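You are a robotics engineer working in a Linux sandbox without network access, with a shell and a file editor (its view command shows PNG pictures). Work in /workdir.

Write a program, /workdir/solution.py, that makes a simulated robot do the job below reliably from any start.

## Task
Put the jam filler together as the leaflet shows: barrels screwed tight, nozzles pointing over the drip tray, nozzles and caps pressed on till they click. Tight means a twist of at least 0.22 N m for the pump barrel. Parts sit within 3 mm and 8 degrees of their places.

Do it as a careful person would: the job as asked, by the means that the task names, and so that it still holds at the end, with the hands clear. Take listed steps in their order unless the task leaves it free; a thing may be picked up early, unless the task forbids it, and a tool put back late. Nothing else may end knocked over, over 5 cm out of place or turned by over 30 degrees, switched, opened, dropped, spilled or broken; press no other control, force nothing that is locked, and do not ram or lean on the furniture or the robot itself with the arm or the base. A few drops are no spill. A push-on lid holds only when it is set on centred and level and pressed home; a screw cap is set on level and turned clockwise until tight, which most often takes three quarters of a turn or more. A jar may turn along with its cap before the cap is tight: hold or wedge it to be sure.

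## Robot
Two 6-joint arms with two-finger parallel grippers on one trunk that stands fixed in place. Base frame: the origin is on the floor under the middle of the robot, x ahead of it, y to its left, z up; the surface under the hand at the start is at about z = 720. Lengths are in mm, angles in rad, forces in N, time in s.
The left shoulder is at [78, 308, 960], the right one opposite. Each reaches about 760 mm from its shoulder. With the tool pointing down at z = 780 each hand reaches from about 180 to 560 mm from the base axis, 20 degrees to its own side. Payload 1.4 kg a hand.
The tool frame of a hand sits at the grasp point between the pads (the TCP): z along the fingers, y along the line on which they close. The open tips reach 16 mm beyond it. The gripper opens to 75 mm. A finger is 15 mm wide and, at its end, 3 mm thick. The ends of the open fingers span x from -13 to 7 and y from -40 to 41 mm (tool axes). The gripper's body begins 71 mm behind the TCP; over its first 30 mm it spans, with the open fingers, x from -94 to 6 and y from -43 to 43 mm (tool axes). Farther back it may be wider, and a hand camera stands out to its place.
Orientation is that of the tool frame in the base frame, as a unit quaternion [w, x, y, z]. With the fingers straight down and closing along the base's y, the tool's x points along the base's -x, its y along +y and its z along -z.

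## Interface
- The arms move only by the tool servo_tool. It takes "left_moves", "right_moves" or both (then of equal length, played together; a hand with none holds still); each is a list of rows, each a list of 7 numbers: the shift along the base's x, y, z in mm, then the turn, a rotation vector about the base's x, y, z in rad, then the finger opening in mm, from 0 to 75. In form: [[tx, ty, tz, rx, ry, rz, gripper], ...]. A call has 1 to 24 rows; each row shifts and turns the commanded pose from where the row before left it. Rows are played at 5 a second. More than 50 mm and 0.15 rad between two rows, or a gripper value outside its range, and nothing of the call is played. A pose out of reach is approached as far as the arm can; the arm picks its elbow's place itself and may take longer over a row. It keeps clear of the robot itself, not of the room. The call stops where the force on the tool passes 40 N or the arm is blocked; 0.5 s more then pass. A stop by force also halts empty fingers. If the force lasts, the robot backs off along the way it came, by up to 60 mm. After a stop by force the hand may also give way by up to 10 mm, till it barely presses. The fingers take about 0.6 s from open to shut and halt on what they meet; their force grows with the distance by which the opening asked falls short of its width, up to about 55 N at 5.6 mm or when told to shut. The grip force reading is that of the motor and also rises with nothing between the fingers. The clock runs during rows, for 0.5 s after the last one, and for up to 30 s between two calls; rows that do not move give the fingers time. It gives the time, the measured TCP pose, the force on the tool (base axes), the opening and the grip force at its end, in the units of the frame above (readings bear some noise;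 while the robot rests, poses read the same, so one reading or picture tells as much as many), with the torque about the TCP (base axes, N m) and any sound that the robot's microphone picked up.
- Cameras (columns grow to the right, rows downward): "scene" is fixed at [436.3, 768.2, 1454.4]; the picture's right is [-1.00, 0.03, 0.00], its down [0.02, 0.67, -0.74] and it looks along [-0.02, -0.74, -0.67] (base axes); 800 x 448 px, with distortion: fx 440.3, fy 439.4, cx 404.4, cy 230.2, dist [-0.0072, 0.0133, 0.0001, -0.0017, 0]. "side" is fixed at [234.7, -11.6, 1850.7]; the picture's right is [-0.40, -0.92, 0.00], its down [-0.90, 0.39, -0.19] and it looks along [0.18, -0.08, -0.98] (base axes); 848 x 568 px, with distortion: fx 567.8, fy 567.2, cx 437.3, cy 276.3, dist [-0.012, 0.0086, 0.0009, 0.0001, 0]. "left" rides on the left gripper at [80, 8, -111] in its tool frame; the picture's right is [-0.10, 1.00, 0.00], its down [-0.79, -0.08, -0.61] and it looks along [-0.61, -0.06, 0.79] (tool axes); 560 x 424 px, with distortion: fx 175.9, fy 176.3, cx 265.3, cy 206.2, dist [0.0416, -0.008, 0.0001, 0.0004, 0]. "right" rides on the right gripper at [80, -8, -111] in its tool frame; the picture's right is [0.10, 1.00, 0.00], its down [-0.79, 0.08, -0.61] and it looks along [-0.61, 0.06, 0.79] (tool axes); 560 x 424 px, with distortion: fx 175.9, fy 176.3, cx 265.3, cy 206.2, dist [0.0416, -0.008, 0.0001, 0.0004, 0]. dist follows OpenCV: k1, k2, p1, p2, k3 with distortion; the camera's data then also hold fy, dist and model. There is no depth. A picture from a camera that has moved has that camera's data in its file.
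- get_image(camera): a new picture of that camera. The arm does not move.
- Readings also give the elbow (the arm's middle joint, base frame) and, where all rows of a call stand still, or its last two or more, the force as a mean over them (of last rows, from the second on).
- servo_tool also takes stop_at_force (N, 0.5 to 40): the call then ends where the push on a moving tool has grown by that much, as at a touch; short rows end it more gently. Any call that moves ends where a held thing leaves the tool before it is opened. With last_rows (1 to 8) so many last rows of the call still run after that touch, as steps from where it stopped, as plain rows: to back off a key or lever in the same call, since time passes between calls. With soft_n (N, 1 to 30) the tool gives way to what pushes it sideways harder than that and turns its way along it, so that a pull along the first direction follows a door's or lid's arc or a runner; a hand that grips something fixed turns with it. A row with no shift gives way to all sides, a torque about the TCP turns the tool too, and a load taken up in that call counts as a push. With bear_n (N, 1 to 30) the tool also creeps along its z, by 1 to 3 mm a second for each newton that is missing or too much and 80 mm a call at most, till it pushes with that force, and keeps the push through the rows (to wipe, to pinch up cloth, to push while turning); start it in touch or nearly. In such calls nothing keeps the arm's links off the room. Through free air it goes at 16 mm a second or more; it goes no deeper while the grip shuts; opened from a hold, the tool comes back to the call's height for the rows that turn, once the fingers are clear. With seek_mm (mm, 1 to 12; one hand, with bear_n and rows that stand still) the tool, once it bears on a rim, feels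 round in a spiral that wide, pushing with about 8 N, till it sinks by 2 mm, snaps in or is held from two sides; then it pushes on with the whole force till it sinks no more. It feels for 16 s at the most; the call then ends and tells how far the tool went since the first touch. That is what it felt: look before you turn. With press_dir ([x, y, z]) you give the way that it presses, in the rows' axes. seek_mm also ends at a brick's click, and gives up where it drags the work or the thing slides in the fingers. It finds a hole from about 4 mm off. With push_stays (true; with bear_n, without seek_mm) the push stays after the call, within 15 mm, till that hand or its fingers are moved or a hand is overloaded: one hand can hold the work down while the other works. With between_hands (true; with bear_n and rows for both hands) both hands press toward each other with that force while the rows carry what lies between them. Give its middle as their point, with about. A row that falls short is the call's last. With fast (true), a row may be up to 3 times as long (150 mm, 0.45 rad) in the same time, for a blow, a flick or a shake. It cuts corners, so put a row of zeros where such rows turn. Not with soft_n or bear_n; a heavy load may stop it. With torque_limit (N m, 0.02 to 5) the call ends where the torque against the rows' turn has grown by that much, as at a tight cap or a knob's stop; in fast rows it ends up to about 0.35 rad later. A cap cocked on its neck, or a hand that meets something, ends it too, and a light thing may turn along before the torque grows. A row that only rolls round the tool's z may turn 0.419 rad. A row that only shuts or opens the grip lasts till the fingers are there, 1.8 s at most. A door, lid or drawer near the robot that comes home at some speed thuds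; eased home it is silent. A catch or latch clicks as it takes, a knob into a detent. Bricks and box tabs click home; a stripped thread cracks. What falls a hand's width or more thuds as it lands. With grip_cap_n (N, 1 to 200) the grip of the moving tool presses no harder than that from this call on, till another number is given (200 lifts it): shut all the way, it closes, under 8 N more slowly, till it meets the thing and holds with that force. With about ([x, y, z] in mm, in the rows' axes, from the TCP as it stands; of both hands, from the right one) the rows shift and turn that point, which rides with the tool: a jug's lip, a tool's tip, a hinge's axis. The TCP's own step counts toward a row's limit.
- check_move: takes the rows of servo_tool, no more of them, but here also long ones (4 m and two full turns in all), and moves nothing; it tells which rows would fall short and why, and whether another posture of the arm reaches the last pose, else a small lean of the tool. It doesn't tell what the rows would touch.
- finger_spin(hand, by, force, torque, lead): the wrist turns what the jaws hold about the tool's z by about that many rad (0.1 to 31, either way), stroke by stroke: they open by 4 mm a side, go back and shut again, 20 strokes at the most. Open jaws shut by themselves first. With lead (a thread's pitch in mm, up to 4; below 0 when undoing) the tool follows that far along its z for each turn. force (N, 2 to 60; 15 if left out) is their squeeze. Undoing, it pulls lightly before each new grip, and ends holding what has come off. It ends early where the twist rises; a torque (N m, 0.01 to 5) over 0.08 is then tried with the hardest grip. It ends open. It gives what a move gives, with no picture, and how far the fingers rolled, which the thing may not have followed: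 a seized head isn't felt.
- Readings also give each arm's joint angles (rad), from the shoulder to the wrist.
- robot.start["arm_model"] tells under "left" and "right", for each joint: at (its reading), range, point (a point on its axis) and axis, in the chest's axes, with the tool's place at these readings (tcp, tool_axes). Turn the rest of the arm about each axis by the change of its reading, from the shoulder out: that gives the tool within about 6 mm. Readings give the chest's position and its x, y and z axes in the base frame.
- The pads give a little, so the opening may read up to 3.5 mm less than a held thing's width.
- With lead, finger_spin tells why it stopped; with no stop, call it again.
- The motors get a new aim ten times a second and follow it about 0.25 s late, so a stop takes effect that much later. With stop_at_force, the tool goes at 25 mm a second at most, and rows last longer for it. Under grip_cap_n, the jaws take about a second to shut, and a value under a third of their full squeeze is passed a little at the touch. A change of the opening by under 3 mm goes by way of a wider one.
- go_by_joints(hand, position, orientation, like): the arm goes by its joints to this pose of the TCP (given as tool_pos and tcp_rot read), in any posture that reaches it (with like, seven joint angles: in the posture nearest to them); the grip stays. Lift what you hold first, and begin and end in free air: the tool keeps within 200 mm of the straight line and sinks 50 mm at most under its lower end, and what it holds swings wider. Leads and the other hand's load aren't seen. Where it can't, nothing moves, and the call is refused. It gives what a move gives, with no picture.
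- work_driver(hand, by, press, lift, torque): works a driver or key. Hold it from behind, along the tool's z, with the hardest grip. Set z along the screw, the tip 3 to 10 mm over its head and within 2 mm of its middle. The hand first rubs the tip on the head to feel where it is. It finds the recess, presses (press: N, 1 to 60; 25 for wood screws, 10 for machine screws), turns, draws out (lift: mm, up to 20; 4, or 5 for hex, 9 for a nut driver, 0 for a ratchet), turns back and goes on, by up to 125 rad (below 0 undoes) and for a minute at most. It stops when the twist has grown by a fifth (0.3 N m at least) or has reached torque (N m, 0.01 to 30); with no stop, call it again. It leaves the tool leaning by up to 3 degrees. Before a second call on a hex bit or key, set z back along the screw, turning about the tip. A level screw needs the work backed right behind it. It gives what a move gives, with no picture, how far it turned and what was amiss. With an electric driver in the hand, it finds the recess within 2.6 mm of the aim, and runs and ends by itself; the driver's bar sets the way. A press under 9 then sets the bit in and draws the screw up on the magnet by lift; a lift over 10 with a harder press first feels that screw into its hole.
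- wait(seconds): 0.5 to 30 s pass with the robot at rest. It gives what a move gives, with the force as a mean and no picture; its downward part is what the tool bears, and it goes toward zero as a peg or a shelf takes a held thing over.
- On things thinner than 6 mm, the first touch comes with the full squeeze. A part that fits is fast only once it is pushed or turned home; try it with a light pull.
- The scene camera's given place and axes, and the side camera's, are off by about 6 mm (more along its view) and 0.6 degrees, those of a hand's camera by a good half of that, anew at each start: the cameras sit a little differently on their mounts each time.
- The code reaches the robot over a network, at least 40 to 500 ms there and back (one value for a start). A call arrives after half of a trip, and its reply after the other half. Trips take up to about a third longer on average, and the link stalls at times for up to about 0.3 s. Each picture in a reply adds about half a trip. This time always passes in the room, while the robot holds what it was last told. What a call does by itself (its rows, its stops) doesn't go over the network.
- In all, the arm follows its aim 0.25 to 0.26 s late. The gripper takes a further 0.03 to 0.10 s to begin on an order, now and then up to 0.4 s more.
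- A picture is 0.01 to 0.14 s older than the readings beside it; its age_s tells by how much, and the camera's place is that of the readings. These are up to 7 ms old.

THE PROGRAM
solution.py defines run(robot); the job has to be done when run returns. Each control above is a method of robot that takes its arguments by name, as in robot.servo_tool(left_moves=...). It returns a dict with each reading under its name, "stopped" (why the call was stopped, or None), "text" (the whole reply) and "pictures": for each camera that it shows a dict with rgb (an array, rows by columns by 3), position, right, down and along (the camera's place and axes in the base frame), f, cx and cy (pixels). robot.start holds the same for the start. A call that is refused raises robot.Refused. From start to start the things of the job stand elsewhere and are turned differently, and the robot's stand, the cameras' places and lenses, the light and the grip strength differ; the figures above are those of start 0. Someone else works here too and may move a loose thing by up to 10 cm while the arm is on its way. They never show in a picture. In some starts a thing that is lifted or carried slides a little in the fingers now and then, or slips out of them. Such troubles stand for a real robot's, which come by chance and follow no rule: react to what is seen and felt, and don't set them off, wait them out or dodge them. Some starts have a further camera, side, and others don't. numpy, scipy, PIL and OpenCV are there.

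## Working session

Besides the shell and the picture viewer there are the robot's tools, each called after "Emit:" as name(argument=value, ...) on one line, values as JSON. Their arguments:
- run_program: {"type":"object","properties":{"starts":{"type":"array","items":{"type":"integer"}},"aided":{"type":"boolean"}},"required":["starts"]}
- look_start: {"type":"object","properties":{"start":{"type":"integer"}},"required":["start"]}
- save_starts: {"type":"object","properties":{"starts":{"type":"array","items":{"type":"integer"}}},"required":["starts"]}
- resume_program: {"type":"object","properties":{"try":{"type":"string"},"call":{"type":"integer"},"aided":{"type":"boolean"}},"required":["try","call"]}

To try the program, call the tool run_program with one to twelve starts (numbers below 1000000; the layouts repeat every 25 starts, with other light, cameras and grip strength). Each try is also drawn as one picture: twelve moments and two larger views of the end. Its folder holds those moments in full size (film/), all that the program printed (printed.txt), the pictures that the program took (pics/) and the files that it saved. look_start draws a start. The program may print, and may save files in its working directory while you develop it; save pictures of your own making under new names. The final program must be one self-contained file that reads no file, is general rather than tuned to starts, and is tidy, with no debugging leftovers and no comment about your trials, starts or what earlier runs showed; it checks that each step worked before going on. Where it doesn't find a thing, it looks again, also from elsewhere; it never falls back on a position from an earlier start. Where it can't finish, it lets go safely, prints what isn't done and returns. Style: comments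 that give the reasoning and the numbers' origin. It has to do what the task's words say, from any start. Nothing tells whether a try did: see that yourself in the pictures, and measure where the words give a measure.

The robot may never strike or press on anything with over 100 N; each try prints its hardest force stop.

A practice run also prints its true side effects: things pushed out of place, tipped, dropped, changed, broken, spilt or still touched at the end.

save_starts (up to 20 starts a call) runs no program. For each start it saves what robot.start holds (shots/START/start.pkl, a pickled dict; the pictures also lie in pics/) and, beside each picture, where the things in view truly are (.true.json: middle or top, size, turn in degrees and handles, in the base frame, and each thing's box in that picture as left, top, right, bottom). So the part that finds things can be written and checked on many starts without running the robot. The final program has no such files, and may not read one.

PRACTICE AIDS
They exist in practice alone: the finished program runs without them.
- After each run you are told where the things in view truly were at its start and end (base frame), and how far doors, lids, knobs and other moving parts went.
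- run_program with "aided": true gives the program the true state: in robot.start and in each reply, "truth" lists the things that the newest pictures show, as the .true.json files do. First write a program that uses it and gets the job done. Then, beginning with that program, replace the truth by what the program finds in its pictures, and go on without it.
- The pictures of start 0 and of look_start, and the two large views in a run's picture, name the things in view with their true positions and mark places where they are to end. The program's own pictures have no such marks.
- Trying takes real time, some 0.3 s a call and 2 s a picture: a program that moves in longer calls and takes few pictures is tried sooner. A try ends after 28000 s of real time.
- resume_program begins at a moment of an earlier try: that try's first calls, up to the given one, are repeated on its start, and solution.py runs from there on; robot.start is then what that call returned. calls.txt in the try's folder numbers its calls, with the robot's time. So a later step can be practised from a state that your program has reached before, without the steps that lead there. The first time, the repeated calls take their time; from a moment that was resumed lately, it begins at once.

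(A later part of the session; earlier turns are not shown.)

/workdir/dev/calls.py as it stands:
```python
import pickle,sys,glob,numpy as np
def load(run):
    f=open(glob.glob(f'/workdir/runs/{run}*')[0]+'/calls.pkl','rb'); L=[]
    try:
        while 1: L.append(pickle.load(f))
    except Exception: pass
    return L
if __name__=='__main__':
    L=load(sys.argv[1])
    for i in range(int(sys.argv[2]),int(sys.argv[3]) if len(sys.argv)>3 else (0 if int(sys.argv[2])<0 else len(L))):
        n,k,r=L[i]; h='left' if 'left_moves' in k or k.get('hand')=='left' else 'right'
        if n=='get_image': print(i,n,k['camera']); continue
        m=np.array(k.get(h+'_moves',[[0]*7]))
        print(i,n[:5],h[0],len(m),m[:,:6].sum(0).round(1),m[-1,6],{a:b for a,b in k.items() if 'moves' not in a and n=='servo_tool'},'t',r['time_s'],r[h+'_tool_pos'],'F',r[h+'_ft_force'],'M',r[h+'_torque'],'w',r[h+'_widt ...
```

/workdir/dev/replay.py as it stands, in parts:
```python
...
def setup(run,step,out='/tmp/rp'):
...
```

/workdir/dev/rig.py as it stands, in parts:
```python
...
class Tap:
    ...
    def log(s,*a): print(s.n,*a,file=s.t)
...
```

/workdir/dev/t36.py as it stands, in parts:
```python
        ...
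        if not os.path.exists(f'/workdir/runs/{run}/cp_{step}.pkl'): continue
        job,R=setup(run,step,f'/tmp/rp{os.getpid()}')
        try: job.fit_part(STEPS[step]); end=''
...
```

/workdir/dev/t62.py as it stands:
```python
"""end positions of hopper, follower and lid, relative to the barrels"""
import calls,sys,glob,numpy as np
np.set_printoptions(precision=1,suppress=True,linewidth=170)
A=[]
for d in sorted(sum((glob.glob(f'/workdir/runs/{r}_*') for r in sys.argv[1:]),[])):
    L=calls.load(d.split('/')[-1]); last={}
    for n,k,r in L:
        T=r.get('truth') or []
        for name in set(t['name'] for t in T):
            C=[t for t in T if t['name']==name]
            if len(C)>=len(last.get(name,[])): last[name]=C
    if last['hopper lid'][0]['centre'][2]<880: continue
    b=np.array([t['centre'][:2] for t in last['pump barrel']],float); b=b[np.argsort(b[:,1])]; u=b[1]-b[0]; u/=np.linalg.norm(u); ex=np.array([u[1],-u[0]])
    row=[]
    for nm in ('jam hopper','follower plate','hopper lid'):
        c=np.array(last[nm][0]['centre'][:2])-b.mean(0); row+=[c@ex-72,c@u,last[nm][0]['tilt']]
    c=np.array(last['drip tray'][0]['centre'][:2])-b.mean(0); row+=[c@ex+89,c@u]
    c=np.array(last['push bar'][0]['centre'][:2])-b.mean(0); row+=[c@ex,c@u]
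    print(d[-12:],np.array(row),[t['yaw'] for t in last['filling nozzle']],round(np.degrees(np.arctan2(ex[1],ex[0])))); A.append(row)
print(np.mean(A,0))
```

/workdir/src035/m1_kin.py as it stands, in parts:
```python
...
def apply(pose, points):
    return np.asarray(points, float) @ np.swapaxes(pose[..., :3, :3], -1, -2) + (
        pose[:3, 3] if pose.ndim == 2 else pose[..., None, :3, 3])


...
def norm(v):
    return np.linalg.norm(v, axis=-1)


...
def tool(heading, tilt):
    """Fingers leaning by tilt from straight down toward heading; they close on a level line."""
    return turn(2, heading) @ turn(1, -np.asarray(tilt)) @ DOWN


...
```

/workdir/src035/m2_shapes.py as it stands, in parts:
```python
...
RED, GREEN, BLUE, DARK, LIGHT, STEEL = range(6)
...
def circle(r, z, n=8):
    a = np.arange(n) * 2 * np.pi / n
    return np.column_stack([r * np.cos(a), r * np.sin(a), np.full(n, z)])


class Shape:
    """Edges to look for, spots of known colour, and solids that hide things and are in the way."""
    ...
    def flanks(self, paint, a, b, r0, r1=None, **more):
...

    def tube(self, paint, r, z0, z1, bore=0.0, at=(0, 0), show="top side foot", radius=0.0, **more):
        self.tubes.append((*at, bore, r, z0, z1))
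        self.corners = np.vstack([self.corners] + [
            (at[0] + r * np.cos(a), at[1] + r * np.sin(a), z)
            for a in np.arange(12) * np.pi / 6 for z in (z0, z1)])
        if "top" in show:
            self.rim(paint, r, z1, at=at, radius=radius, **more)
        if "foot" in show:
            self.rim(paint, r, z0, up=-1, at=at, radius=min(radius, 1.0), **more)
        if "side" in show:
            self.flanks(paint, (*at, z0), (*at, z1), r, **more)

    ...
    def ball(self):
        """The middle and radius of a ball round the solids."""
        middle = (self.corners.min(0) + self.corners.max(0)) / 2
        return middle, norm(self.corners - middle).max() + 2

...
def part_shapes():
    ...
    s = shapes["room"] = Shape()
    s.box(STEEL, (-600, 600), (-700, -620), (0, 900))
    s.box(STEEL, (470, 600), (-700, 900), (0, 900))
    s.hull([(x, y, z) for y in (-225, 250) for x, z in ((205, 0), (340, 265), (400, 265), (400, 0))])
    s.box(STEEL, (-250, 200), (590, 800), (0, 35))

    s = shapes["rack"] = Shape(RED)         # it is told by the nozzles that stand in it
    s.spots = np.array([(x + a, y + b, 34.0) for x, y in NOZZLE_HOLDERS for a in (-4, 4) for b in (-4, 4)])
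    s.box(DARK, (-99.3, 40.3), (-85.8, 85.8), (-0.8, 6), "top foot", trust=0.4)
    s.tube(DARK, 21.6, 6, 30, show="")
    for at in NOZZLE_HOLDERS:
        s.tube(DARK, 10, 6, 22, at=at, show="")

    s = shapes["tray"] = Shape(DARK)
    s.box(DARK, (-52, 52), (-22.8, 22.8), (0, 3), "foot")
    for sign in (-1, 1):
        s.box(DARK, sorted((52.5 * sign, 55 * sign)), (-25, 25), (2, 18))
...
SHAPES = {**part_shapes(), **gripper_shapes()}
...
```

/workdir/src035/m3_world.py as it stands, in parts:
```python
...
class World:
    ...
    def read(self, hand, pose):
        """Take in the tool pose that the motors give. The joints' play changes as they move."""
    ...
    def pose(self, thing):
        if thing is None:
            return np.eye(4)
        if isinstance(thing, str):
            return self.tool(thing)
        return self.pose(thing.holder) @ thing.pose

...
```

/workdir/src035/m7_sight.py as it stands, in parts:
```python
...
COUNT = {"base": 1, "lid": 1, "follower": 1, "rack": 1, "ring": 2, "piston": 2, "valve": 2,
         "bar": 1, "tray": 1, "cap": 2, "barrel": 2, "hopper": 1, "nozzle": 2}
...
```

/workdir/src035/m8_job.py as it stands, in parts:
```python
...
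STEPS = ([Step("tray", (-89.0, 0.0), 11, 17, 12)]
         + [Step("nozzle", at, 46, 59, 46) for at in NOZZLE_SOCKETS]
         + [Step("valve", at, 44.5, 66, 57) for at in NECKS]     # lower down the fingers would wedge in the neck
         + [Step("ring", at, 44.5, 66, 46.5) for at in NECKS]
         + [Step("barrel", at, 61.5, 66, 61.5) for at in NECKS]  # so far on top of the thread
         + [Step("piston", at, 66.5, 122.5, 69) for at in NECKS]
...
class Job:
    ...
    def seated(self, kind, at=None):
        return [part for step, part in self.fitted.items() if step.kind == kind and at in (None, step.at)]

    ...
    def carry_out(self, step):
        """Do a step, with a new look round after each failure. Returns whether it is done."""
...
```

View /tmp/a.png

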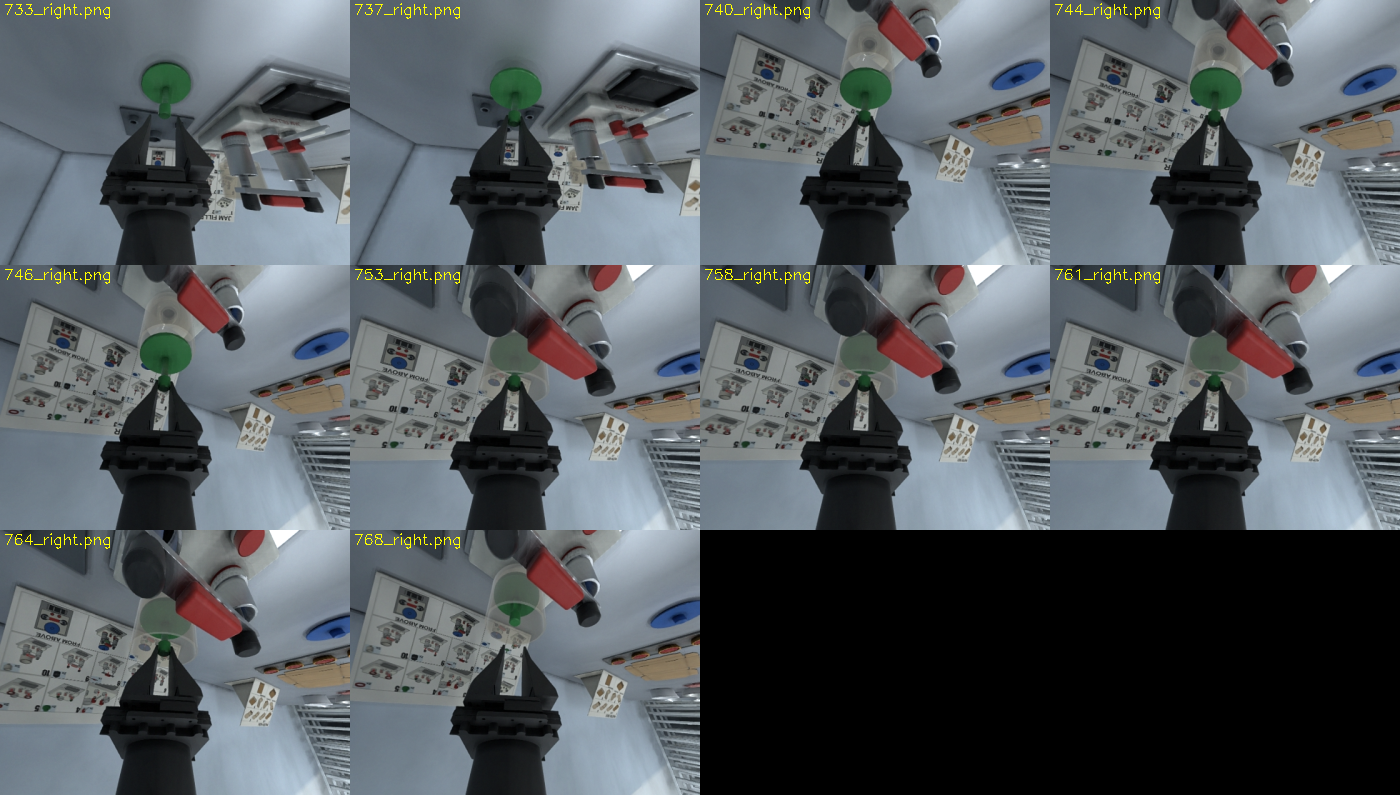

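```bash
cd /workdir/dev; sed -n 32,45p rig.py; cat > t67.py <<'EOF'
"""true follower relative to the true hopper and to the base, through the follower step"""
import calls,sys,glob,re,numpy as np
np.set_printoptions(precision=1,suppress=True,linewidth=190)
for d in sorted(sum((glob.glob(f'/workdir/runs/{r}_*') for r in sys.argv[1:]),[])):
    L=calls.load(d.split('/')[-1]); log=open(d+'/log.txt').read().split('\n')
    i=[k for k,l in enumerate(log) if '### 15 follower' in l]; j=[k for k,l in enumerate(log) if '### 16 lid' in l]
    if not i or not j: continue
    print(d[-12:],log[i[-1]][:60])
    for l in log[i[-1]:j[0]]:
        m=re.match(r'(\d+)\s+(by hand|aimed|pushed|lowered|rested|centred|left)\b.*?(off\[.*?\] z\S+ lean\[.*?\] part \S+)',l)
        if not m or m[2] in('aimed','pushed','lowered'): continue
        T=None
        for n,(_,k,r) in enumerate(L,1):
            if n<=int(m[1]) and r.get('truth'): T=r['truth']
        g=lambda nm:[t for t in T if t['name']==nm]
        if g('jam hopper') and g('follower plate'):
            h,f=g('jam hopper')[0],g('follower plate')[0]
            print('  ',m[2].ljust(8),m[3].ljust(58),'true',np.array(f['centre'][:2])-h['centre'][:2],f['centre'][2]-750,'tilt',f['tilt'],h['tilt'])
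EOF
python t67.py 034 031 | cut -c1-150
```

```text
    def true(s,kind,T):
        mid=apply(T,SHAPES[kind].ball[0]); C=[t for t in s.truth or [] if NAME.get(t['name'])==kind and norm(np.array(t['centre'])-mid)<30]
        if not C: return ''
        t=min(C,key=lambda t:norm(np.array(t['centre'])-mid)); return f"d{(np.array(t['centre'])-mid)[:2]} z{t['foot_top_z'][0]-720:.0f} tilt{t['tilt']}"
    def trouble(s,t,kind):
        s.log('TROUBLE',t,[(x['centre'],x['foot_top_z'],x['tilt']) for x in s.truth or [] if NAME.get(x['name'])==kind])
    def log(s,*a): print(s.n,*a,file=s.t)
def sounds(r):
    import re
    return [l[:110].replace('the commanded pose is now the measured one','').replace('tool went since the first touch','went') for l in r['text'].split('\n') if not re.match(r'(time_s|left|right|chest|truth|stopped)',l) and l.strip()]
def restore(robot,path):
    job,n,extra=pickle.load(open(path,'rb')); job.arms.robot=Tap(robot,n)
    for t in job.world.things: t.shape=SHAPES[t.kind]
    return job,extra
031_start225 715 ### 15 follower right tilt 40 cost 1.2 at [ 412.2 -275.9
   by hand  off[ 0.3 -0.6] z164.1 lean[-0.1  0.3] part 66/0.84         true [-1. -1.] 165.0 tilt 0 0
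   rested   off[0.8 0.3] z99.8 lean[-0.5 -0.4] part 6/0.84             true [-1. -1.] 100.0 tilt 0 0
   centred  off[-0.5 -0.5] z96.9 lean[ 0.3 -0.1] part 6/0.84           true [-2. -2.] 95.0 tilt 1 0
   left     off[-0.2 -0.4] z90.3 lean[-0.3 -0.4] part 19/0.60          true [-1. -1.] 91.0 tilt 0 0
031_start226 676 ### 15 follower right tilt 40 cost 1.4 at [ 458.1 -304.1
   by hand  off[0.9 0.6] z167.6 lean[-0.1  0.1] part 72/0.86           true [-1.  0.] 169.0 tilt 0 0
   rested   off[ 3.2 -0.6] z97.9 lean[-0.7 -0.3] part 12/0.91          true [ 1. -1.] 99.0 tilt 1 0
   centred  off[-1.5 -0.9] z97.0 lean[0.1 0.1] part 12/0.91            true [-2. -1.] 98.0 tilt 0 2
   left     off[-0.4 -1.1] z89.2 lean[ 0.2 -0.8] part 26/0.67          true [-2. -3.] 91.0 tilt 0 0
031_start228 756 ### 15 follower right tilt 40 cost 1.5 at [ 421.  -206.3
   by hand  off[-0.1  0.3] z164.5 lean[0.1 0.1] part 71/0.76           true [-1.  0.] 165.0 tilt 0 0
   rested   off[0.7 0.6] z97.9 lean[-0.5 -0.3] part 8/0.83             true [0. 0.] 98.0 tilt 0 0
   centred  off[-0.5  0.3] z98.3 lean[0.2 0.1] part 8/0.83             true [-2.  0.] 103.0 tilt 0 0
   left     off[ 0.1 -0.5] z91.1 lean[ 0.  -0.5] part 17/0.66          true [-2.  0.] 91.0 tilt 0 0
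031_start229 702 ### 15 follower right tilt 40 cost 1.2 at [ 449.1 -225.7
   by hand  off[-0.  -0.8] z165.6 lean[0.2 0.3] part 69/0.80           true [-1. -1.] 166.0 tilt 1 0
   rested   off[3.5 1.4] z99.8 lean[-1.1 -0.5] part 9/0.68             true [1. 1.] 100.0 tilt 1 0
   centred  off[-1.2 -0.2] z98.4 lean[0.2 0. ] part 9/0.68             true [-2. -1.] 99.0 tilt 1 4
   left     off[-0.1 -0.4] z90.3 lean[-0.1 -0.5] part 16/0.65          true [-2. -1.] 91.0 tilt 0 0
031_start231 666 ### 15 follower left tilt 25 cost 0.5 at [357.3 -61.7 72
   by hand  off[0.5 0.6] z164.5 lean[ 0.1 -0.1] part 67/0.82           true [-1.  1.] 165.0 tilt 0 0
   rested   off[-0.5 -0.4] z99.6 lean[-1.9  0.6] part 21/0.96          true [0. 0.] 99.0 tilt 1 0
   centred  off[-1.2  0.6] z97.4 lean[0.1 0. ] part 21/0.96            true [-1.  0.] 94.0 tilt 1 0
   left     off[-0.3 -0.2] z91.2 lean[ 0.5 -0.1] part 37/0.77          true [ 0. -1.] 91.0 tilt 0 0
031_start232 656 ### 15 follower right tilt 30 cost 0.7 at [ 392.2 -224.3
   by hand  off[-0.2  0.8] z165.1 lean[ 0.1 -0.2] part 71/0.76         true [0. 1.] 166.0 tilt 0 0
   rested   off[ 1.7 -0.2] z98.9 lean[-0.7 -0.3] part 17/0.64          true [ 0. -1.] 100.0 tilt 1 0
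   centred  off[-0.4 -0.9] z98.7 lean[-0. -0.] part 17/0.64            true [-2. -2.] 99.0 tilt 1 1
   left     off[-0.2 -0.7] z89.5 lean[ 0.6 -0.4] part 29/0.55          true [-2. -1.] 91.0 tilt 0 0
031_start235 688 ### 15 follower right tilt 40 cost 1.2 at [ 442.5 -208.9
   by hand  off[-0.3  1.3] z165.6 lean[0.1 0.3] part 69/0.79           true [-2.  0.] 165.0 tilt 1 0
   rested   off[1.4 1.8] z99.0 lean[-1.  -0.4] part 9/0.73             true [0. 2.] 99.0 tilt 1 0
   centred  off[-0.   0.4] z98.8 lean[-0.1  0.1] part 9/0.73           true [-1.  0.] 102.0 tilt 1 0
   left     off[ 0.1 -0.7] z90.5 lean[ 0.2 -0.9] part 18/0.58          true [ 0. -2.] 91.0 tilt 0 0
031_start237 712 ### 15 follower left tilt 35 cost 0.9 at [ 459.  -110.5 
   by hand  off[1.  0.2] z164.1 lean[ 0.1 -0.2] part 65/0.81           true [-1.  0.] 166.0 tilt 0 0
   rested   off[ 0.8 -0.4] z94.6 lean[-0.9  0.3] part 5/1.00           true [-2.  0.] 96.0 tilt 1 0
   centred  off[-0.6 -0.2] z99.5 lean[-0. -0.] part 5/1.00             true [-2.  1.] 103.0 tilt 0 2
   left     off[0.1 1.6] z90.0 lean[1.4 0.7] part 29/0.76              true [0. 3.] 91.0 tilt 0 0
031_start240 658 ### 15 follower right tilt 45 cost 1.9 at [ 488.2 -308.7
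   by hand  off[-0.4  0. ] z164.4 lean[0.1 0.2] part 66/0.80           true [-2. -1.] 164.0 tilt 1 0
   rested   off[2.3 1.9] z99.0 lean[-1.  -0.8] part 3/0.00             true [0. 1.] 99.0 tilt 1 0
   centred  off[-0.6 -0. ] z98.0 lean[0.3 0.3] part 3/0.00             true [-2. -1.] 101.0 tilt 1 3
   left     off[ 0.2 -0.4] z90.6 lean[ 0.2 -0.6] part 12/0.83          true [-2. -2.] 91.0 tilt 0 0
031_start242 722 ### 15 follower left tilt 50 cost 4.1 at [ 421.2 -277.8 
   by hand  off[ 0.4 -0.3] z165.9 lean[ 0.1 -0. ] part 62/0.89         true [-2.  1.] 167.0 tilt 0 0
   rested   off[1.2 1.6] z96.5 lean[ 0.2 -0.1] part 0/0.00             true [-1.  2.] 98.0 tilt 1 0
   centred  off[-1.5 -0. ] z97.1 lean[-0. -0.] part 0/0.00             true [-1.  1.] 97.0 tilt 1 5
   left     off[0.3 0.4] z89.9 lean[0.2 0.5] part 8/1.00               true [-2.  2.] 91.0 tilt 0 0
   left     off[-0.4  1. ] z90.3 lean[-0.6  1.2] part 19/0.97          true [-2.  2.] 91.0 tilt 0 0
031_start246 836 ### 15 follower right tilt 45 cost 2.8 at [ 380.5 -320. 
   by hand  off[-1.4  0.8] z165.8 lean[ 0.1 -0.2] part 65/0.79         true [-4. -1.] 167.0 tilt 0 0
   rested   off[2.6 3.2] z100.4 lean[-1.2 -1.1] part 5/0.93            true [0. 1.] 101.0 tilt 1 0
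   centred  off[-1.1 -0.8] z99.2 lean[0.3 0. ] part 5/0.93             true [-2.  0.] 101.0 tilt 1 4
   left     off[-0.2  0.1] z89.8 lean[-0.3 -0.1] part 12/1.00          true [-2.  0.] 91.0 tilt 0 0
034_start300 91 ### 15 follower right tilt 40 cost 1.2 at [ 422.5 -281.8 
   by hand  off[-0.7 -1.7] z166.1 lean[0.3 0.3] part 64/0.88           true [-3. -2.] 167.0 tilt 1 0
   rested   off[1.9 1. ] z97.7 lean[-1.1 -0.3] part 5/0.95             true [0. 1.] 98.0 tilt 1 1
   centred  off[-0.7  0.2] z101.0 lean[0.  0.2] part 5/0.95            true [-2.  0.] 102.0 tilt 1 2
   left     off[-0.4 -0. ] z91.1 lean[-0.4 -0.1] part 15/0.97          true [-1.  0.] 91.0 tilt 0 0
034_start306 61 ### 15 follower left tilt 25 cost 0.5 at [361.1 -65.3 720
   by hand  off[ 0.9 -0.8] z168.4 lean[ 0.  -0.1] part 66/0.90         true [-2.  0.] 171.0 tilt 0 0
   rested   off[ 0.5 -0.1] z97.8 lean[-1.   0.2] part 20/0.72          true [-3.  0.] 100.0 tilt 1 0
   centred  off[-0.3  0.1] z100.1 lean[ 0.6 -0.3] part 25/0.92         true [-2.  1.] 102.0 tilt 1 1
   left     off[-0.7  0.7] z88.8 lean[ 0.7 -0.2] part 33/0.75          true [-2.  1.] 91.0 tilt 0 0
034_start312 66 ### 15 follower left tilt 35 cost 0.9 at [ 451.7 -114.3  
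   by hand  off[ 0.3 -0.7] z166.1 lean[ 0.2 -0.2] part 68/0.79         true [-2.  0.] 167.0 tilt 1 0
   rested   off[-0.6  0. ] z96.7 lean[-0.7  0.3] part 8/0.87           true [-2.  0.] 98.0 tilt 1 1
   centred  off[-0.5  0.2] z102.1 lean[ 0.2 -0.1] part 15/0.82         true [-2.  1.] 103.0 tilt 0 1
   left     off[-0.7  0.4] z90.1 lean[ 0.  -0.1] part 27/0.75          true [-1.  0.] 91.0 tilt 0 0
034_start317 100 ### 15 follower left tilt 50 cost 4.4 at [ 420.7 -278.8 
   by hand  off[ 1.4 -0.9] z164.7 lean[ 0.4 -0.4] part 62/0.90         true [-2.  0.] 166.0 tilt 1 0
   rested   off[1.8 1.2] z96.4 lean[-0.2 -0.2] part 0/0.00             true [-2.  2.] 98.0 tilt 1 0
   centred  off[0.  1.6] z99.4 lean[-0.  -0.3] part 5/1.00             true [-2.  2.] 100.0 tilt 1 1
   centred  off[-0.5  1.2] z100.5 lean[-0.4 -0.2] part 5/1.00          true [-2.  1.] 101.0 tilt 1 1
   centred  off[ 0.  -0.2] z99.4 lean[ 0.  -0.1] part 5/1.00           true [-2.  0.] 100.0 tilt 1 0
   left     off[-0.2  0.1] z89.4 lean[-0.1  0.2] part 8/0.87           true [-2.  0.] 91.0 tilt 0 0
   left     off[-0.8  0.3] z89.7 lean[-1.   0.3] part 23/0.78          true [-2.  0.] 91.0 tilt 0 0
034_start321 86 ### 15 follower right tilt 45 cost 3.1 at [ 373.3 -311.8 
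   by hand  off[1.9 1.1] z165.9 lean[-0.  -0.3] part 64/0.84           true [-2. -1.] 167.0 tilt 0 0
   rested   off[3.4 0.5] z99.2 lean[-1.2 -0.6] part 5/1.00             true [ 0. -1.] 100.0 tilt 1 0
   centred  off[ 0.3 -0. ] z100.7 lean[-0.  -0.1] part 5/0.82          true [-1. -1.] 102.0 tilt 1 3
   left     off[-0.2 -0.2] z90.3 lean[-0.3 -0.2] part 14/1.00          true [-2.  0.] 91.0 tilt 0 0
034_start322 78 ### 15 follower right tilt 55 cost 5.8 at [ 510.2 -311.3 
   by hand  off[ 0.2 -0.5] z167.2 lean[-0.1 -0. ] part 63/0.93         true [-3. -2.] 168.0 tilt 0 0
   rested   off[ 1.9 -0.3] z97.3 lean[-0.5 -0.3] part 0/0.00           true [-1. -2.] 99.0 tilt 0 0
   centred  off[-0.5 -1. ] z99.1 lean[0.1 0. ] part 0/0.00             true [-2. -1.] 101.0 tilt 0 4
   left     off[ 0.1 -0.4] z90.2 lean[ 0.1 -0.4] part 8/1.00           true [ 0. -1.] 91.0 tilt 0 0
```

```bash
cd /workdir/dev; python t62.py 031 030 | cut -c1-150; cat > t68.py <<'EOF'
import calls,sys,glob,re,numpy as np
d=sys.argv[1]; L=calls.load(d); log=open(f'/workdir/runs/{d}/log.txt').read().split('\n')
i=[k for k,l in enumerate(log) if '### 15 follower' in l][-1]; j=[k for k,l in enumerate(log) if '### 16 lid' in l][0]
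a,b=int(log[i].split()[0]),int(log[j].split()[0]); last=None
for n,(nm,k,r) in enumerate(L,1):
    if a+12<n<=b:
        T=r.get('truth') or []; s=[(t['name'][:3],t['centre'],t['foot_top_z'],t['tilt']) for t in T if t['name'] in('jam hopper','follower plate')]
        h='left' if 'left' in log[i] else 'right'
        print(n,nm,r[h+'_tool_pos'],r[h+'_ft_force'],s if s!=last else '',[l[4:90] for l in log if l.startswith(f'{n} ') and ('.' in l[:14] or 'centred' in l or 'rested' in l)][:1]); last=s
EOF
python t68.py 031_start229 | cut -c1-260; python t68.py 031_start242 | cut -c1-260
```

```text
030_start202 [ 1.  0.  0.  2.  2.  0.  0.  0.  0.  1.  0. -1.  0.] [-90.0] 0
030_start205 [0. 0. 0. 1. 0. 0. 0. 0. 0. 0. 0. 1. 0.] [-90.0, -89.0] 0
030_start208 [ 2.  0.  0.  1. -1.  0.  2.  1.  0.  0.  1.  0.  0.] [-89.0] 0
030_start209 [ 1.  1.  0.  3.  0.  0.  0.  2.  0.  0. -1.  1.  1.] [-90.0] 0
030_start211 [ 0.  0.  0.  0.  1.  0. -1.  0.  0.  1.  1.  0.  0.] [-90.0, -89.0] 0
030_start214 [ 1.  0.  0.  2.  0.  0.  2.  0.  0.  1. -1.  0. -1.] [-91.0] 0
030_start216 [1. 1. 0. 3. 0. 0. 1. 0. 0. 0. 1. 1. 0.] [-96.0] 0
030_start218 [2. 0. 0. 3. 2. 0. 2. 1. 0. 1. 1. 0. 0.] [-90.0] 0
030_start219 [ 0.  0.  0.  2. -1.  0.  1. -1.  0. -1.  1.  1.  0.] [-90.0] 0
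030_start222 [ 1.  0.  0.  1. -3.  0.  2.  0.  0. -1.  0.  0.  1.] [-89.0] 0
030_start224 [1. 0. 0. 2. 1. 0. 1. 1. 0. 1. 1. 1. 0.] [-89.0] 0
031_start225 [ 0.  0.  0. -1. -1.  0.  0. -1.  0.  0. -1.  1.  0.] [-90.0] 0
031_start226 [ 1.  0.  0. -1. -3.  0.  2. -1.  0.  1.  1.  0.  0.] [-89.0] 0
031_start228 [2. 0. 0. 0. 0. 0. 3. 1. 0. 1. 0. 1. 0.] [-90.0] 0
031_start229 [ 1.  0.  0. -1. -1.  0.  2. -1.  0.  1.  1.  1.  0.] [-89.0] 0
031_start231 [ 2.  0.  0.  2.  0.  0.  2. -1.  0. -1.  0.  0.  0.] [-90.0] 0
031_start232 [ 1.  1.  0. -1.  0.  0.  1.  0.  0.  0.  1. -1.  0.] [-90.0] 0
031_start235 [ 0.  0.  0.  0. -2.  0.  0.  1.  0. -1.  1.  1.  2.] [-90.0, -89.0] 0
031_start237 [ 2.  0.  0.  2.  3.  0.  2. -1.  0. -1.  0.  1.  1.] [-89.0] 0
031_start240 [ 1.  0.  0. -1. -2.  0.  0.  0.  0.  1.  0.  0.  0.] [-91.0] 0
031_start242 [ 1.  0.  0.  0.  2.  0.  0. -1.  0.  0.  1.  1. -1.] [-91.0] 0
031_start246 [ 1.  0.  0. -1.  0.  0.  1.  2.  0. -1. -1. -1.  0.] [-94.0, -90.0] 0
[ 1.   0.1  0.   0.8 -0.1  0.   1.   0.1  0.   0.1  0.3  0.4  0.1]
715 servo_tool [577.7, -54.5, 962.0] [3.1, 1.1, 1.2] [('jam', [588.0, -50.0, 824.0], [765.0, 883.0], 0), ('fol', [581.0, -54.0, 930.0], [898.0, 962.0], 2)] []
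735 servo_tool [425.4, -271.1, 819.7] [-0.6, -0.3, -1.8] [('jam', [588.0, 100.0, 824.0], [765.0, 883.0], 0), ('fol', [420.0, -275.0, 788.0], [758.0, 818.0], 0)] []
736 wait [424.2, -269.2, 818.6] [0.1, -1.4, -1.5] [('jam', [588.0, 100.0, 824.0], [765.0, 883.0], 0), ('fol', [418.0, -273.0, 787.0], [756.0, 817.0], 1)] []Traceback (most recent call last):
  File "/workdir/dev/t68.py", line 9, in <module>
    print(n,nm,r[h+'_tool_pos'],r[h+'_ft_force'],s if s!=last else '',[l[4:90] for l in log if l.startswith(f'{n} ') and ('.' in l[:14] or 'centred' in l or 'rested' in l)][:1]); last=s
               ~^^^^^^^^^^^^^^^
KeyError: 'right_tool_pos'
Traceback (most recent call last):
  File "/workdir/dev/t68.py", line 9, in <module>
    print(n,nm,r[h+'_tool_pos'],r[h+'_ft_force'],s if s!=last else '',[l[4:90] for l in log if l.startswith(f'{n} ') and ('.' in l[:14] or 'centred' in l or 'rested' in l)][:1]); last=s
               ~^^^^^^^^^^^^^^^
KeyError: 'left_tool_pos'
```

```bash
cd /workdir/dev; sed -i "s/r\[h+'_tool_pos'\],r\[h+'_ft_force'\]/r.get(h+'_tool_pos'),r.get(h+'_ft_force')/" t68.py; python t68.py 031_start229 | cut -c1-280 | tail -19; python t68.py 031_start242 | cut -c1-280 | tail -16
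```

```text
719 servo_tool [582.7, -51.4, 951.8] [5.4, 2.3, 0.2] [('jam', [588.0, -50.0, 824.0], [765.0, 883.0], 0), ('fol', [587.0, -51.0, 919.0], [888.0, 949.0], 1)] []
720 get_image None None [('jam', [588.0, -50.0, 824.0], [765.0, 883.0], 0), ('fol', [587.0, -51.0, 919.0], [889.0, 950.0], 1)] ['     . [[-0.8, 1.3, 0.3]] ']
721 servo_tool [584.0, -51.7, 949.9] [5.4, 3.2, 0.5] [('jam', [588.0, -50.0, 824.0], [765.0, 883.0], 0), ('fol', [588.0, -51.0, 917.0], [887.0, 947.0], 0)] ['     . [[0.8, 0.6, 1.2]] ']
722 servo_tool [582.4, -51.0, 949.0] [5.1, 2.4, -0.2] [('jam', [588.0, -50.0, 824.0], [765.0, 883.0], 0), ('fol', [587.0, -51.0, 916.0], [886.0, 947.0], 1)] []
723 get_image None None [('jam', [588.0, -50.0, 824.0], [765.0, 883.0], 0), ('fol', [587.0, -51.0, 917.0], [886.0, 947.0], 0)] ['     . [[-0.3, 0.5, 1.2]] ']
724 servo_tool [582.9, -50.9, 949.1] [3.9, 1.4, 0.7] [('jam', [588.0, -50.0, 824.0], [765.0, 883.0], 0), ('fol', [587.0, -50.0, 916.0], [886.0, 947.0], 0)] []
725 servo_tool [584.8, -49.7, 946.8] [0.8, -0.1, 0.2] [('jam', [588.0, -50.0, 824.0], [765.0, 883.0], 0), ('fol', [590.0, -49.0, 916.0], [885.0, 946.0], 1)] []
726 servo_tool [585.3, -49.4, 944.0] [-0.6, -0.3, 0.6] [('jam', [588.0, -50.0, 824.0], [765.0, 883.0], 0), ('fol', [590.0, -49.0, 913.0], [882.0, 943.0], 1)] []
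727 servo_tool [584.4, -50.1, 939.1] [-3.1, -1.3, -1.4] [('jam', [588.0, -50.0, 824.0], [765.0, 883.0], 0), ('fol', [589.0, -49.0, 908.0], [877.0, 938.0], 0)] []
728 servo_tool [584.0, -49.2, 888.4] [-0.4, -0.7, 1.3] [('jam', [588.0, -50.0, 824.0], [765.0, 883.0], 0), ('fol', [589.0, -49.0, 857.0], [827.0, 888.0], 0)] []
729 servo_tool [585.4, -49.5, 885.2] [0.0, -0.4, 0.4] [('jam', [588.0, -50.0, 824.0], [765.0, 883.0], 0), ('fol', [590.0, -49.0, 854.0], [824.0, 885.0], 1)] []
730 servo_tool [584.8, -49.0, 882.0] [-0.2, 0.1, 0.1] [('jam', [588.0, -50.0, 824.0], [765.0, 883.0], 0), ('fol', [590.0, -49.0, 851.0], [821.0, 882.0], 1)] []
731 servo_tool [585.2, -50.0, 881.7] [-2.4, -1.3, -0.7] [('jam', [588.0, -50.0, 824.0], [765.0, 883.0], 0), ('fol', [589.0, -49.0, 850.0], [820.0, 881.0], 1)] ['  rested t1038 off[3.5 1.4] z99.8 lean[-1.1 -0.5] part 9/0.68 filler 0.66/273 L0 F[-2.']
732 get_image None None  ['     . [[2.8, 1.9, -0.4]] ']
733 servo_tool [579.6, -51.7, 880.3] [1.0, -0.1, 0.0] [('jam', [585.0, -51.0, 825.0], [762.0, 887.0], 4), ('fol', [583.0, -52.0, 849.0], [818.0, 880.0], 1)] ['     . [[0.3, 0.9, -0.4]] ']
734 servo_tool [581.8, -50.8, 880.3] [-0.4, 0.0, 0.8] [('jam', [588.0, -50.0, 824.0], [765.0, 883.0], 0), ('fol', [586.0, -51.0, 849.0], [819.0, 880.0], 1)] []
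735 servo_tool [582.7, -51.2, 880.3] [0.6, 0.6, 0.1] [('jam', [588.0, -50.0, 824.0], [765.0, 883.0], 0), ('fol', [586.0, -51.0, 841.0], [811.0, 871.0], 0)] []
736 servo_tool [585.2, -50.8, 917.6] [0.3, -0.6, -2.2]  []
737 go_by_joints [583.6, -50.8, 917.5] [0.2, -0.4, -1.0]  []
749 servo_tool [586.0, 106.1, 937.3] [2.3, -0.7, 0.7] [('jam', [588.0, 100.0, 824.0], [765.0, 883.0], 0), ('fol', [585.0, 103.0, 915.0], [884.0, 946.0], 1)] ['     . [[-0.8, 1.1, -2.6]] ']
750 servo_tool [588.4, 103.7, 941.1] [0.6, -0.2, 0.3] [('jam', [588.0, 100.0, 824.0], [765.0, 883.0], 0), ('fol', [587.0, 102.0, 920.0], [889.0, 950.0], 0)] ['     . [[1.4, -0.1, 1.3]] ']
751 servo_tool [586.5, 104.8, 937.3] [1.3, 1.1, 0.4] [('jam', [588.0, 100.0, 824.0], [765.0, 883.0], 0), ('fol', [585.0, 102.0, 915.0], [885.0, 946.0], 1)] ['     . [[-1.7, -0.6, -3.3]] ']
752 servo_tool [589.2, 105.4, 941.9] [0.6, -0.6, 1.0] [('jam', [588.0, 100.0, 824.0], [765.0, 883.0], 0), ('fol', [588.0, 101.0, 920.0], [890.0, 951.0], 1)] []
753 servo_tool [588.0, 104.9, 928.9] [-0.1, -0.3, 0.4] [('jam', [588.0, 100.0, 824.0], [765.0, 883.0], 0), ('fol', [587.0, 102.0, 907.0], [877.0, 938.0], 1)] []
754 servo_tool [588.9, 105.1, 870.4] [0.1, -0.9, 0.4] [('jam', [588.0, 100.0, 824.0], [765.0, 883.0], 0), ('fol', [587.0, 102.0, 849.0], [818.0, 880.0], 1)] []
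755 servo_tool [588.8, 106.5, 870.1] [3.0, -0.7, -0.9] [('jam', [588.0, 101.0, 824.0], [765.0, 883.0], 0), ('fol', [587.0, 103.0, 848.0], [817.0, 878.0], 1)] ['  rested t1005 off[1.2 1.6] z96.5 lean[ 0.2 -0.1] part 0/0.00 filler 0.68/312 L0 F[3.0']
756 get_image None None  ['     . [[2.2, -1.9, -4.1]] ']
757 servo_tool [584.5, 107.8, 874.9] [-0.2, 0.3, 1.7] [('jam', [585.0, 103.0, 825.0], [761.0, 890.0], 5), ('fol', [583.0, 105.0, 854.0], [823.0, 884.0], 1)] ['     . [[1.8, -0.3, 2.2]] ']
758 servo_tool [584.9, 106.0, 868.6] [0.4, 0.2, 0.6] [('jam', [585.0, 103.0, 825.0], [761.0, 889.0], 5), ('fol', [584.0, 104.0, 847.0], [816.0, 878.0], 1)] ['     . [[0.4, 0.3, 0.9]] ']
759 servo_tool [586.1, 105.6, 869.8] [-0.1, -0.1, 0.4] [('jam', [587.0, 102.0, 825.0], [763.0, 886.0], 3), ('fol', [585.0, 104.0, 848.0], [818.0, 879.0], 1)] []
760 servo_tool [586.6, 105.8, 870.0] [-2.2, 0.5, 0.5] [('jam', [588.0, 100.0, 824.0], [765.0, 883.0], 0), ('fol', [586.0, 102.0, 841.0], [811.0, 871.0], 0)] []
761 servo_tool [588.7, 105.6, 911.0] [-0.8, 0.4, -1.7]  []
762 go_by_joints [586.9, 105.7, 909.9] [1.8, -0.8, -0.4]  []
763 get_image None None  []
764 servo_tool [590.9, 104.0, 949.7] [0.8, -0.3, -1.4]  []
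```

```bash
cd /workdir/dev; cat replay.py; cat t35.py; python - <<'EOF'
import calls
L=calls.load('034_start300')
for t in L[3][2]['truth'] or []:
    if t['name'] in('jam hopper','follower plate','hopper lid'): print(t)
for n,k,r in L[::-1]:
    if r.get('truth'):
        print([t for t in r['truth'] if t['name'] in('jam hopper','follower plate','hopper lid')]); break
EOF
cat sol_hop.py
```

```text
"""replay a recorded run through the current code, leniently"""
from droptest import *
import glob,calls
class End(Exception): pass
def sig(n,k):
    if n!='servo_tool': return n,k.get('camera')
    h='left' if 'left_moves' in k else 'right'
    return n,h,round(k[h+'_moves'][-1][6])==0,tuple(sorted(a for a in k if a in('bear_n','seek_mm','torque_limit','grip_cap_n')))
class Replay:
    Refused=End
    def __init__(s,run,n):
        s.dir=glob.glob(f'/workdir/runs/{run}*')[0]; s.L=calls.load(run); s.i=n
        pics=sorted((p for p in glob.glob(s.dir+'/pics/*.png') if not p.split('/')[-1].startswith('000')),key=lambda p:int(p.split('/')[-1].split('_')[0]))
        s.pic=dict(zip([i for i,l in enumerate(s.L) if l[0]=='get_image'],pics)); s.start=s.L[0][2]; s.last=s.L[n][2]; s.tap=None
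    def __getattr__(s,name):
        def call(**k):
            want=sig(name,k); plain=lambda g:g[0] in('go_by_joints','wait') or g[0]=='servo_tool' and not g[3]
            j=s.i+1
            while j<len(s.L) and sig(*s.L[j][:2])!=want and (plain(sig(*s.L[j][:2])) or s.L[j][1].get('camera')=='scene') and not plain(want): j+=1
            if j>=len(s.L): raise End('end')
            if sig(*s.L[j][:2])!=want:
                if plain(want): s.tap.n=s.i-1; return dict(s.last,stopped=None)
                raise End(f'diverged at {s.i}: {want}')
            if name=='get_image' and j>s.i+1: s.job.arms.note(next(s.L[m][2] for m in range(j-1,0,-1) if s.L[m][0]!='get_image'))
            s.i=j; s.tap.n=j-1; r=s.L[j][2]
            if name=='get_image':
                c=k['camera']; return dict(r,pictures={c:dict(r['pictures'][c],rgb=cv2.imread(s.pic[j])[:,:,::-1])})
            s.last=r; return r
        return call
def setup(run,step,out='/tmp/rp'):
    d=glob.glob(f'/workdir/runs/{run}*')[0]; os.makedirs(out,exist_ok=True); os.chdir(out)
    job,n,_=pickle.load(open(f'{d}/cp_{step}.pkl','rb')); R=Replay(run,n); R.job=job; job.arms.robot=R.tap=Tap(R,n); R.tap.truth=R.last.get('truth')
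    for t in job.world.things: t.shape=SHAPES[t.kind]
    job.tried={s:[] for s in STEPS}; job.arms.__dict__.setdefault('drift',dict.fromkeys(HANDS,0.))
    if 'parking' not in job.world.__dict__: job.world.parking={h:parking(job.world,h,np.array([436,768,1454.])) for h in HANDS}
    job.fitted={STEPS[i]:p for i,p in enumerate(job.fitted.values())}
    job.world.__dict__.setdefault('lost',{})
    return job,R
from replay import *
run,step=sys.argv[1],int(sys.argv[2]); job,R=setup(run,step)
try: job.carry_out(STEPS[step])
except End as e: print('end',e)
os.system('grep -v "   \\. " log.txt | cut -c1-200 | tail -'+sys.argv[3])
{'name': 'jam hopper', 'centre': [643.0, -284.0, 787.0], 'size': [91.0, 91.0, 118.0], 'yaw': -77.0, 'tilt': 0, 'foot_top_z': [728.0, 846.0]}
{'name': 'follower plate', 'centre': [419.0, -278.0, 750.0], 'size': [80.0, 80.0, 60.0], 'yaw': 171.0, 'tilt': 0, 'foot_top_z': [720.0, 780.0]}
{'name': 'hopper lid', 'centre': [578.0, 357.0, 736.0], 'size': [96.0, 96.0, 32.0], 'yaw': -137.0, 'tilt': 0, 'foot_top_z': [720.0, 752.0]}
[{'name': 'jam hopper', 'centre': [588.0, -50.0, 824.0], 'size': [91.0, 91.0, 118.0], 'yaw': -112.0, 'tilt': 0, 'foot_top_z': [765.0, 883.0]}, {'name': 'follower plate', 'centre': [588.0, -50.0, 841.0], 'size': [80.0, 80.0, 60.0], 'yaw': -168.0, 'tilt': 0, 'foot_top_z': [811.0, 871.0]}, {'name': 'hopper lid', 'centre': [588.0, -50.0, 891.0], 'size': [96.0, 96.0, 32.0], 'yaw': 178.0, 'tilt': 0, 'foot_top_z': [875.0, 907.0]}]
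import sys; sys.path[:0]=['/workdir/src','/workdir/dev']
from droptest import *
def run(robot):
    seed=int(abs(robot.start['pictures']['scene']['position'][0])*1000); rng=np.random.default_rng(seed)
    job=Slips(Tap(robot)); job.rng=rng; R=job.arms.robot
    job.drops=[STEPS[14]] if rng.random()<.55 else []; R.log('DROPS',len(job.drops))
    for i in (14,15,16):
        R.checkpoint(job,f'{i}')
        if not job.carry_out(STEPS[i]): print('Not done',i); break
    job.withdraw(); job.arms.picture('scene'); R.log('END',len(job.fitted))
```

```bash
cd /workdir/dev; cat > t69.py <<'EOF'
"""bias of the held follower relative to the hopper, along / across the tool's heading"""
from replay import *
import m2_shapes
def shape(r,knob):
    s=Shape(GREEN); s.tube(GREEN,r,0,4.3,show="top foot"); s.tube(GREEN,4.9,4,43,show="side",trust=.3); s.tube(GREEN,knob,43,59.6,radius=1.5); s.spots=circle(33,2,12); return s
r=float(sys.argv[1]); SHAPES['follower']=shape(r,8.4); A={}
for d in sorted(glob.glob('/workdir/runs/03[14]_*/cp_15.pkl')):
    run=d.split('/')[3]; job,R=setup(run,15,f'/tmp/rp{r}'); job.sight.hunted={k:[] for k in COUNT}
    if run.startswith('034'): job.fitted={STEPS[14]:list(job.fitted.values())[0]}
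    def report(tag,step,part,job=job,R=R):
        tag=tag.split()[0]
        if tag not in('brought','by','rested','left'): return
        T=next(R.L[m][2]['truth'] for m in range(R.i,0,-1) if R.L[m][2].get('truth')); g=lambda nm:[t for t in T if t['name']==nm]
        if not(g('jam hopper') and g('follower plate')): return
        w=job.world; h=job.seated('hopper')[0]; mid=lambda t:apply(w.pose(t),t.shape.ball[0])
        e=(np.array(g('follower plate')[0]['centre'])-g('jam hopper')[0]['centre'])-(mid(part)-mid(h))
        u=w.tool(job.hand)[:2,2]; u=u/norm(u); A.setdefault(tag,[]).append([e[:2]@u,e[:2]@(-u[1],u[0]),e[2]])
    job.report=report
    try: job.carry_out(STEPS[15])
    except End as e: pass
for k,v in A.items(): print(r,k,len(v),np.mean(v,0).round(2),np.std(v,0).round(2))
EOF
export OMP_NUM_THREADS=1 OPENBLAS_NUM_THREADS=1; (python t69.py 40.3 > /tmp/a.txt 2>&1 & python t69.py 39.6 > /tmp/b.txt 2>&1; wait); tail -5 /tmp/a.txt /tmp/b.txt
```

```text
tail: option used in invalid context -- 5
```

```bash
cat /tmp/a.txt /tmp/b.txt | tail -20
```

```text
follower: the follower slipped out of the fingers
follower: the follower slipped out of the fingers
follower: the follower doesn't go in
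follower: the follower isn't where it was
follower: the filler isn't where it was
40.3 brought 19 [-1.8 -1.3  0.2] [2.4 5.  0.9]
40.3 by 22 [-6.5 -6.3  2.1] [31.9 17.8  9.3]
40.3 rested 22 [-6.7 -7.   1.8] [32.  17.7  9.3]
40.3 left 8 [-0.8  0.2  0.5] [0.6 1.  0.9]
follower: the follower slipped out of the fingers
follower: the follower slipped out of the fingers
follower: the follower doesn't go in
follower: the follower isn't where it was
follower: the filler isn't where it was
39.6 brought 19 [-1.3 -1.3  0. ] [2.4 5.  0.7]
39.6 by 22 [-6.2 -6.3  2.1] [32.  17.8  9.3]
39.6 rested 22 [-6.4 -6.9  2. ] [32.  17.7  9.3]
39.6 left 7 [-1.1  0.4  0.8] [0.4 1.1 0.8]
```

```bash
cd /workdir/dev; sed -i 's/^for k,v in A.items(): .*/for k,v in A.items():\n    v=np.array(v); v=v[norm(v)<7]; print(r,k,len(v),v.mean(0).round(2),v.std(0).round(2),np.sort(v[:,0]).round(1))/' t69.py; export OMP_NUM_THREADS=1 OPENBLAS_NUM_THREADS=1; (python t69.py 40.3 > /tmp/a.txt 2>&1 & python t69.py 39.3 > /tmp/b.txt 2>&1; wait); cat /tmp/a.txt /tmp/b.txt | grep -v "^follower"
```

```text
40.3 brought 17 [-2.4  0.3  0.3] [0.9 0.7 0.8] [-4.1 -3.7 -3.3 -3.1 -3.  -2.9 -2.7 -2.6 -1.9 -1.9 -1.8 -1.7 -1.6 -1.5 -1.5 -1.4 -1.3]
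40.3 by 17 [-2.1  0.1  0.4] [0.8 0.6 0.8] [-3.7 -3.  -3.  -3.  -2.7 -2.7 -2.5 -2.3 -2.  -1.9 -1.8 -1.8 -1.8 -1.3 -1.1 -1.  -0.8]
40.3 rested 17 [-1.8  0.1  0. ] [1.2 0.5 0.9] [-3.7 -3.  -3.  -2.9 -2.7 -2.2 -2.2 -1.9 -1.8 -1.8 -1.8 -1.3 -1.1 -0.9 -0.6 -0.5  1.4]
40.3 left 8 [-0.8  0.2  0.5] [0.6 1.  0.9] [-1.6 -1.5 -1.2 -1.  -0.4 -0.3 -0.2 -0.1]
39.3 brought 17 [-1.6  0.3  0. ] [0.7 0.7 0.6] [-2.8 -2.5 -2.4 -2.1 -2.1 -2.  -1.9 -1.7 -1.5 -1.4 -1.4 -1.4 -1.1 -0.9 -0.7 -0.7 -0.4]
39.3 by 17 [-1.4  0.1  0.2] [0.5 0.6 0.5] [-2.7 -2.2 -2.1 -1.9 -1.8 -1.7 -1.6 -1.4 -1.2 -1.2 -1.1 -1.1 -1.1 -1.  -1.  -0.9 -0.6]
39.3 rested 16 [-1.1  0.1  0.2] [0.7 0.5 0.7] [-2.3 -2.2 -2.1 -1.6 -1.6 -1.4 -1.3 -1.2 -1.2 -1.  -0.9 -0.8 -0.6 -0.6 -0.1  0.5]
39.3 left 7 [-1.   0.3  0.8] [0.3 1.  0.8] [-1.5 -1.5 -1.1 -1.  -0.9 -0.7 -0.7]
```

```bash
cd /workdir/dev; cat > t69.py <<'EOF'
"""bias of the held follower / lid and of the hopper relative to the base, along / across the tool's heading"""
from replay import *
def shape(r,knob):
    s=Shape(GREEN); s.tube(GREEN,r,0,4.3,show="top foot"); s.tube(GREEN,4.9,4,43,show="side",trust=.3); s.tube(GREEN,knob,43,59.6,radius=1.5); s.spots=circle(33,2,12); return s
def hopper(R):
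    s=Shape(); s.tube(STEEL,16.2,0,18.5,show="side foot"); s.tube(STEEL,24,23,33,show=""); s.tube(STEEL,35,31,42,show=""); s.flanks(STEEL,(0,0,18.5),(0,0,41.5),16.2,R); s.tube(STEEL,R,41.5,118,42.5,crease=.3); return s
r,RH,K,ST=map(float,sys.argv[1:5]); ST=int(ST); SHAPES['follower']=shape(r,K); SHAPES['hopper']=hopper(RH); A={}
for d in sorted(glob.glob(f'/workdir/runs/031_*/cp_{ST}.pkl')):
    run=d.split('/')[3]; job,R=setup(run,ST,f'/tmp/rp{os.getpid()}'); job.sight.hunted={k:[] for k in COUNT}
    def report(tag,step,part,job=job,R=R):
        tag=tag.split()[0]
        if tag not in('by','rested'): return
        T=next(R.L[m][2]['truth'] for m in range(R.i,0,-1) if R.L[m][2].get('truth')); g=lambda nm:np.array([t['centre'] for t in T if t['name']==nm])
        nm='follower plate' if ST==15 else 'hopper lid'
        if not(len(g('jam hopper')) and len(g(nm)) and len(g('pump barrel'))==2): return
        w=job.world; h=job.seated('hopper')[0]; mid=lambda t:apply(w.pose(t),t.shape.ball[0])
        b=g('pump barrel').mean(0)-apply(w.pose(job.sight.base),(0,0,88))
        e=g(nm)[0]-mid(part)-b; f=g('jam hopper')[0]-mid(h)-b
        u=w.tool(job.hand)[:2,2]; u=u/norm(u); A.setdefault(tag,[]).append([e[:2]@u,e[:2]@(-u[1],u[0]),e[2],f[:2]@u,f[:2]@(-u[1],u[0]),f[2],h.pose[0,3]])
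    job.report=report
    try: job.carry_out(STEPS[ST])
    except End as e: pass
for k,v in A.items():
    v=np.array(v); v=v[norm(v[:,:6])<7]; print(sys.argv[1:],k,len(v),v.mean(0).round(2),v.std(0).round(2))
EOF
export OMP_NUM_THREADS=1 OPENBLAS_NUM_THREADS=1; ( (python t69.py 40.3 45 8.4 15; python t69.py 40.3 45.6 8.4 15; python t69.py 39.6 45.6 8 15 ) > /tmp/a.txt 2>&1 & (python t69.py 39.6 45 8 15; python t69.py 40.3 45 8.4 16;  python t69.py 40.3 45.6 8.4 16) > /tmp/b.txt 2>&1; wait); cat /tmp/a.txt /tmp/b.txt | grep -v "^follower\|^lid"
```

```text
['40.3', '45', '8.4', '15'] by 11 [-1.9  0.3  1.4 -0.   0.2  1.3 72.3] [0.6 0.8 0.6 0.3 0.4 0.5 0.5]
['40.3', '45', '8.4', '15'] rested 11 [-1.5  0.4  0.8 -0.1  0.3  1.4 72.3] [1.1 0.6 0.6 0.3 0.4 0.5 0.5]
['40.3', '45.6', '8.4', '15'] by 11 [-1.6  0.4  1.1 -0.2  0.2  1.4 72.3] [0.6 0.9 0.6 0.4 0.4 0.5 0.6]
['40.3', '45.6', '8.4', '15'] rested 11 [-1.4  0.4  0.8 -0.3  0.2  1.4 72.4] [1.1 0.6 0.6 0.4 0.4 0.5 0.7]
['39.6', '45.6', '8', '15'] by 11 [-1.4  0.4  1.1 -0.2  0.2  1.4 72.4] [0.5 0.9 0.6 0.4 0.4 0.5 0.6]
['39.6', '45.6', '8', '15'] rested 11 [-1.3  0.4  1.1 -0.3  0.2  1.4 72.4] [0.7 0.7 0.5 0.4 0.4 0.5 0.7]
['39.6', '45', '8', '15'] by 11 [-1.6  0.3  1.3 -0.1  0.2  1.3 72.3] [0.5 0.8 0.6 0.3 0.4 0.5 0.5]
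['39.6', '45', '8', '15'] rested 11 [-1.3  0.4  1.1 -0.1  0.3  1.4 72.3] [0.7 0.7 0.5 0.3 0.4 0.5 0.5]
['40.3', '45', '8.4', '16'] by 11 [-1.3 -0.3  1.   0.1  0.2  1.2 72.3] [0.6 0.7 0.5 0.5 0.5 0.4 0.5]
['40.3', '45', '8.4', '16'] rested 11 [-2.1 -0.1  0.9  0.1  0.2  1.2 72.3] [0.7 0.8 0.4 0.6 0.6 0.4 0.5]
['40.3', '45.6', '8.4', '16'] by 11 [-1.1 -0.4  0.9  0.   0.2  1.2 72.3] [0.6 0.6 0.6 0.5 0.5 0.4 0.5]
['40.3', '45.6', '8.4', '16'] rested 10 [-1.9 -0.2  0.7  0.   0.2  1.2 72.3] [0.7 0.8 0.5 0.6 0.6 0.4 0.5]
```

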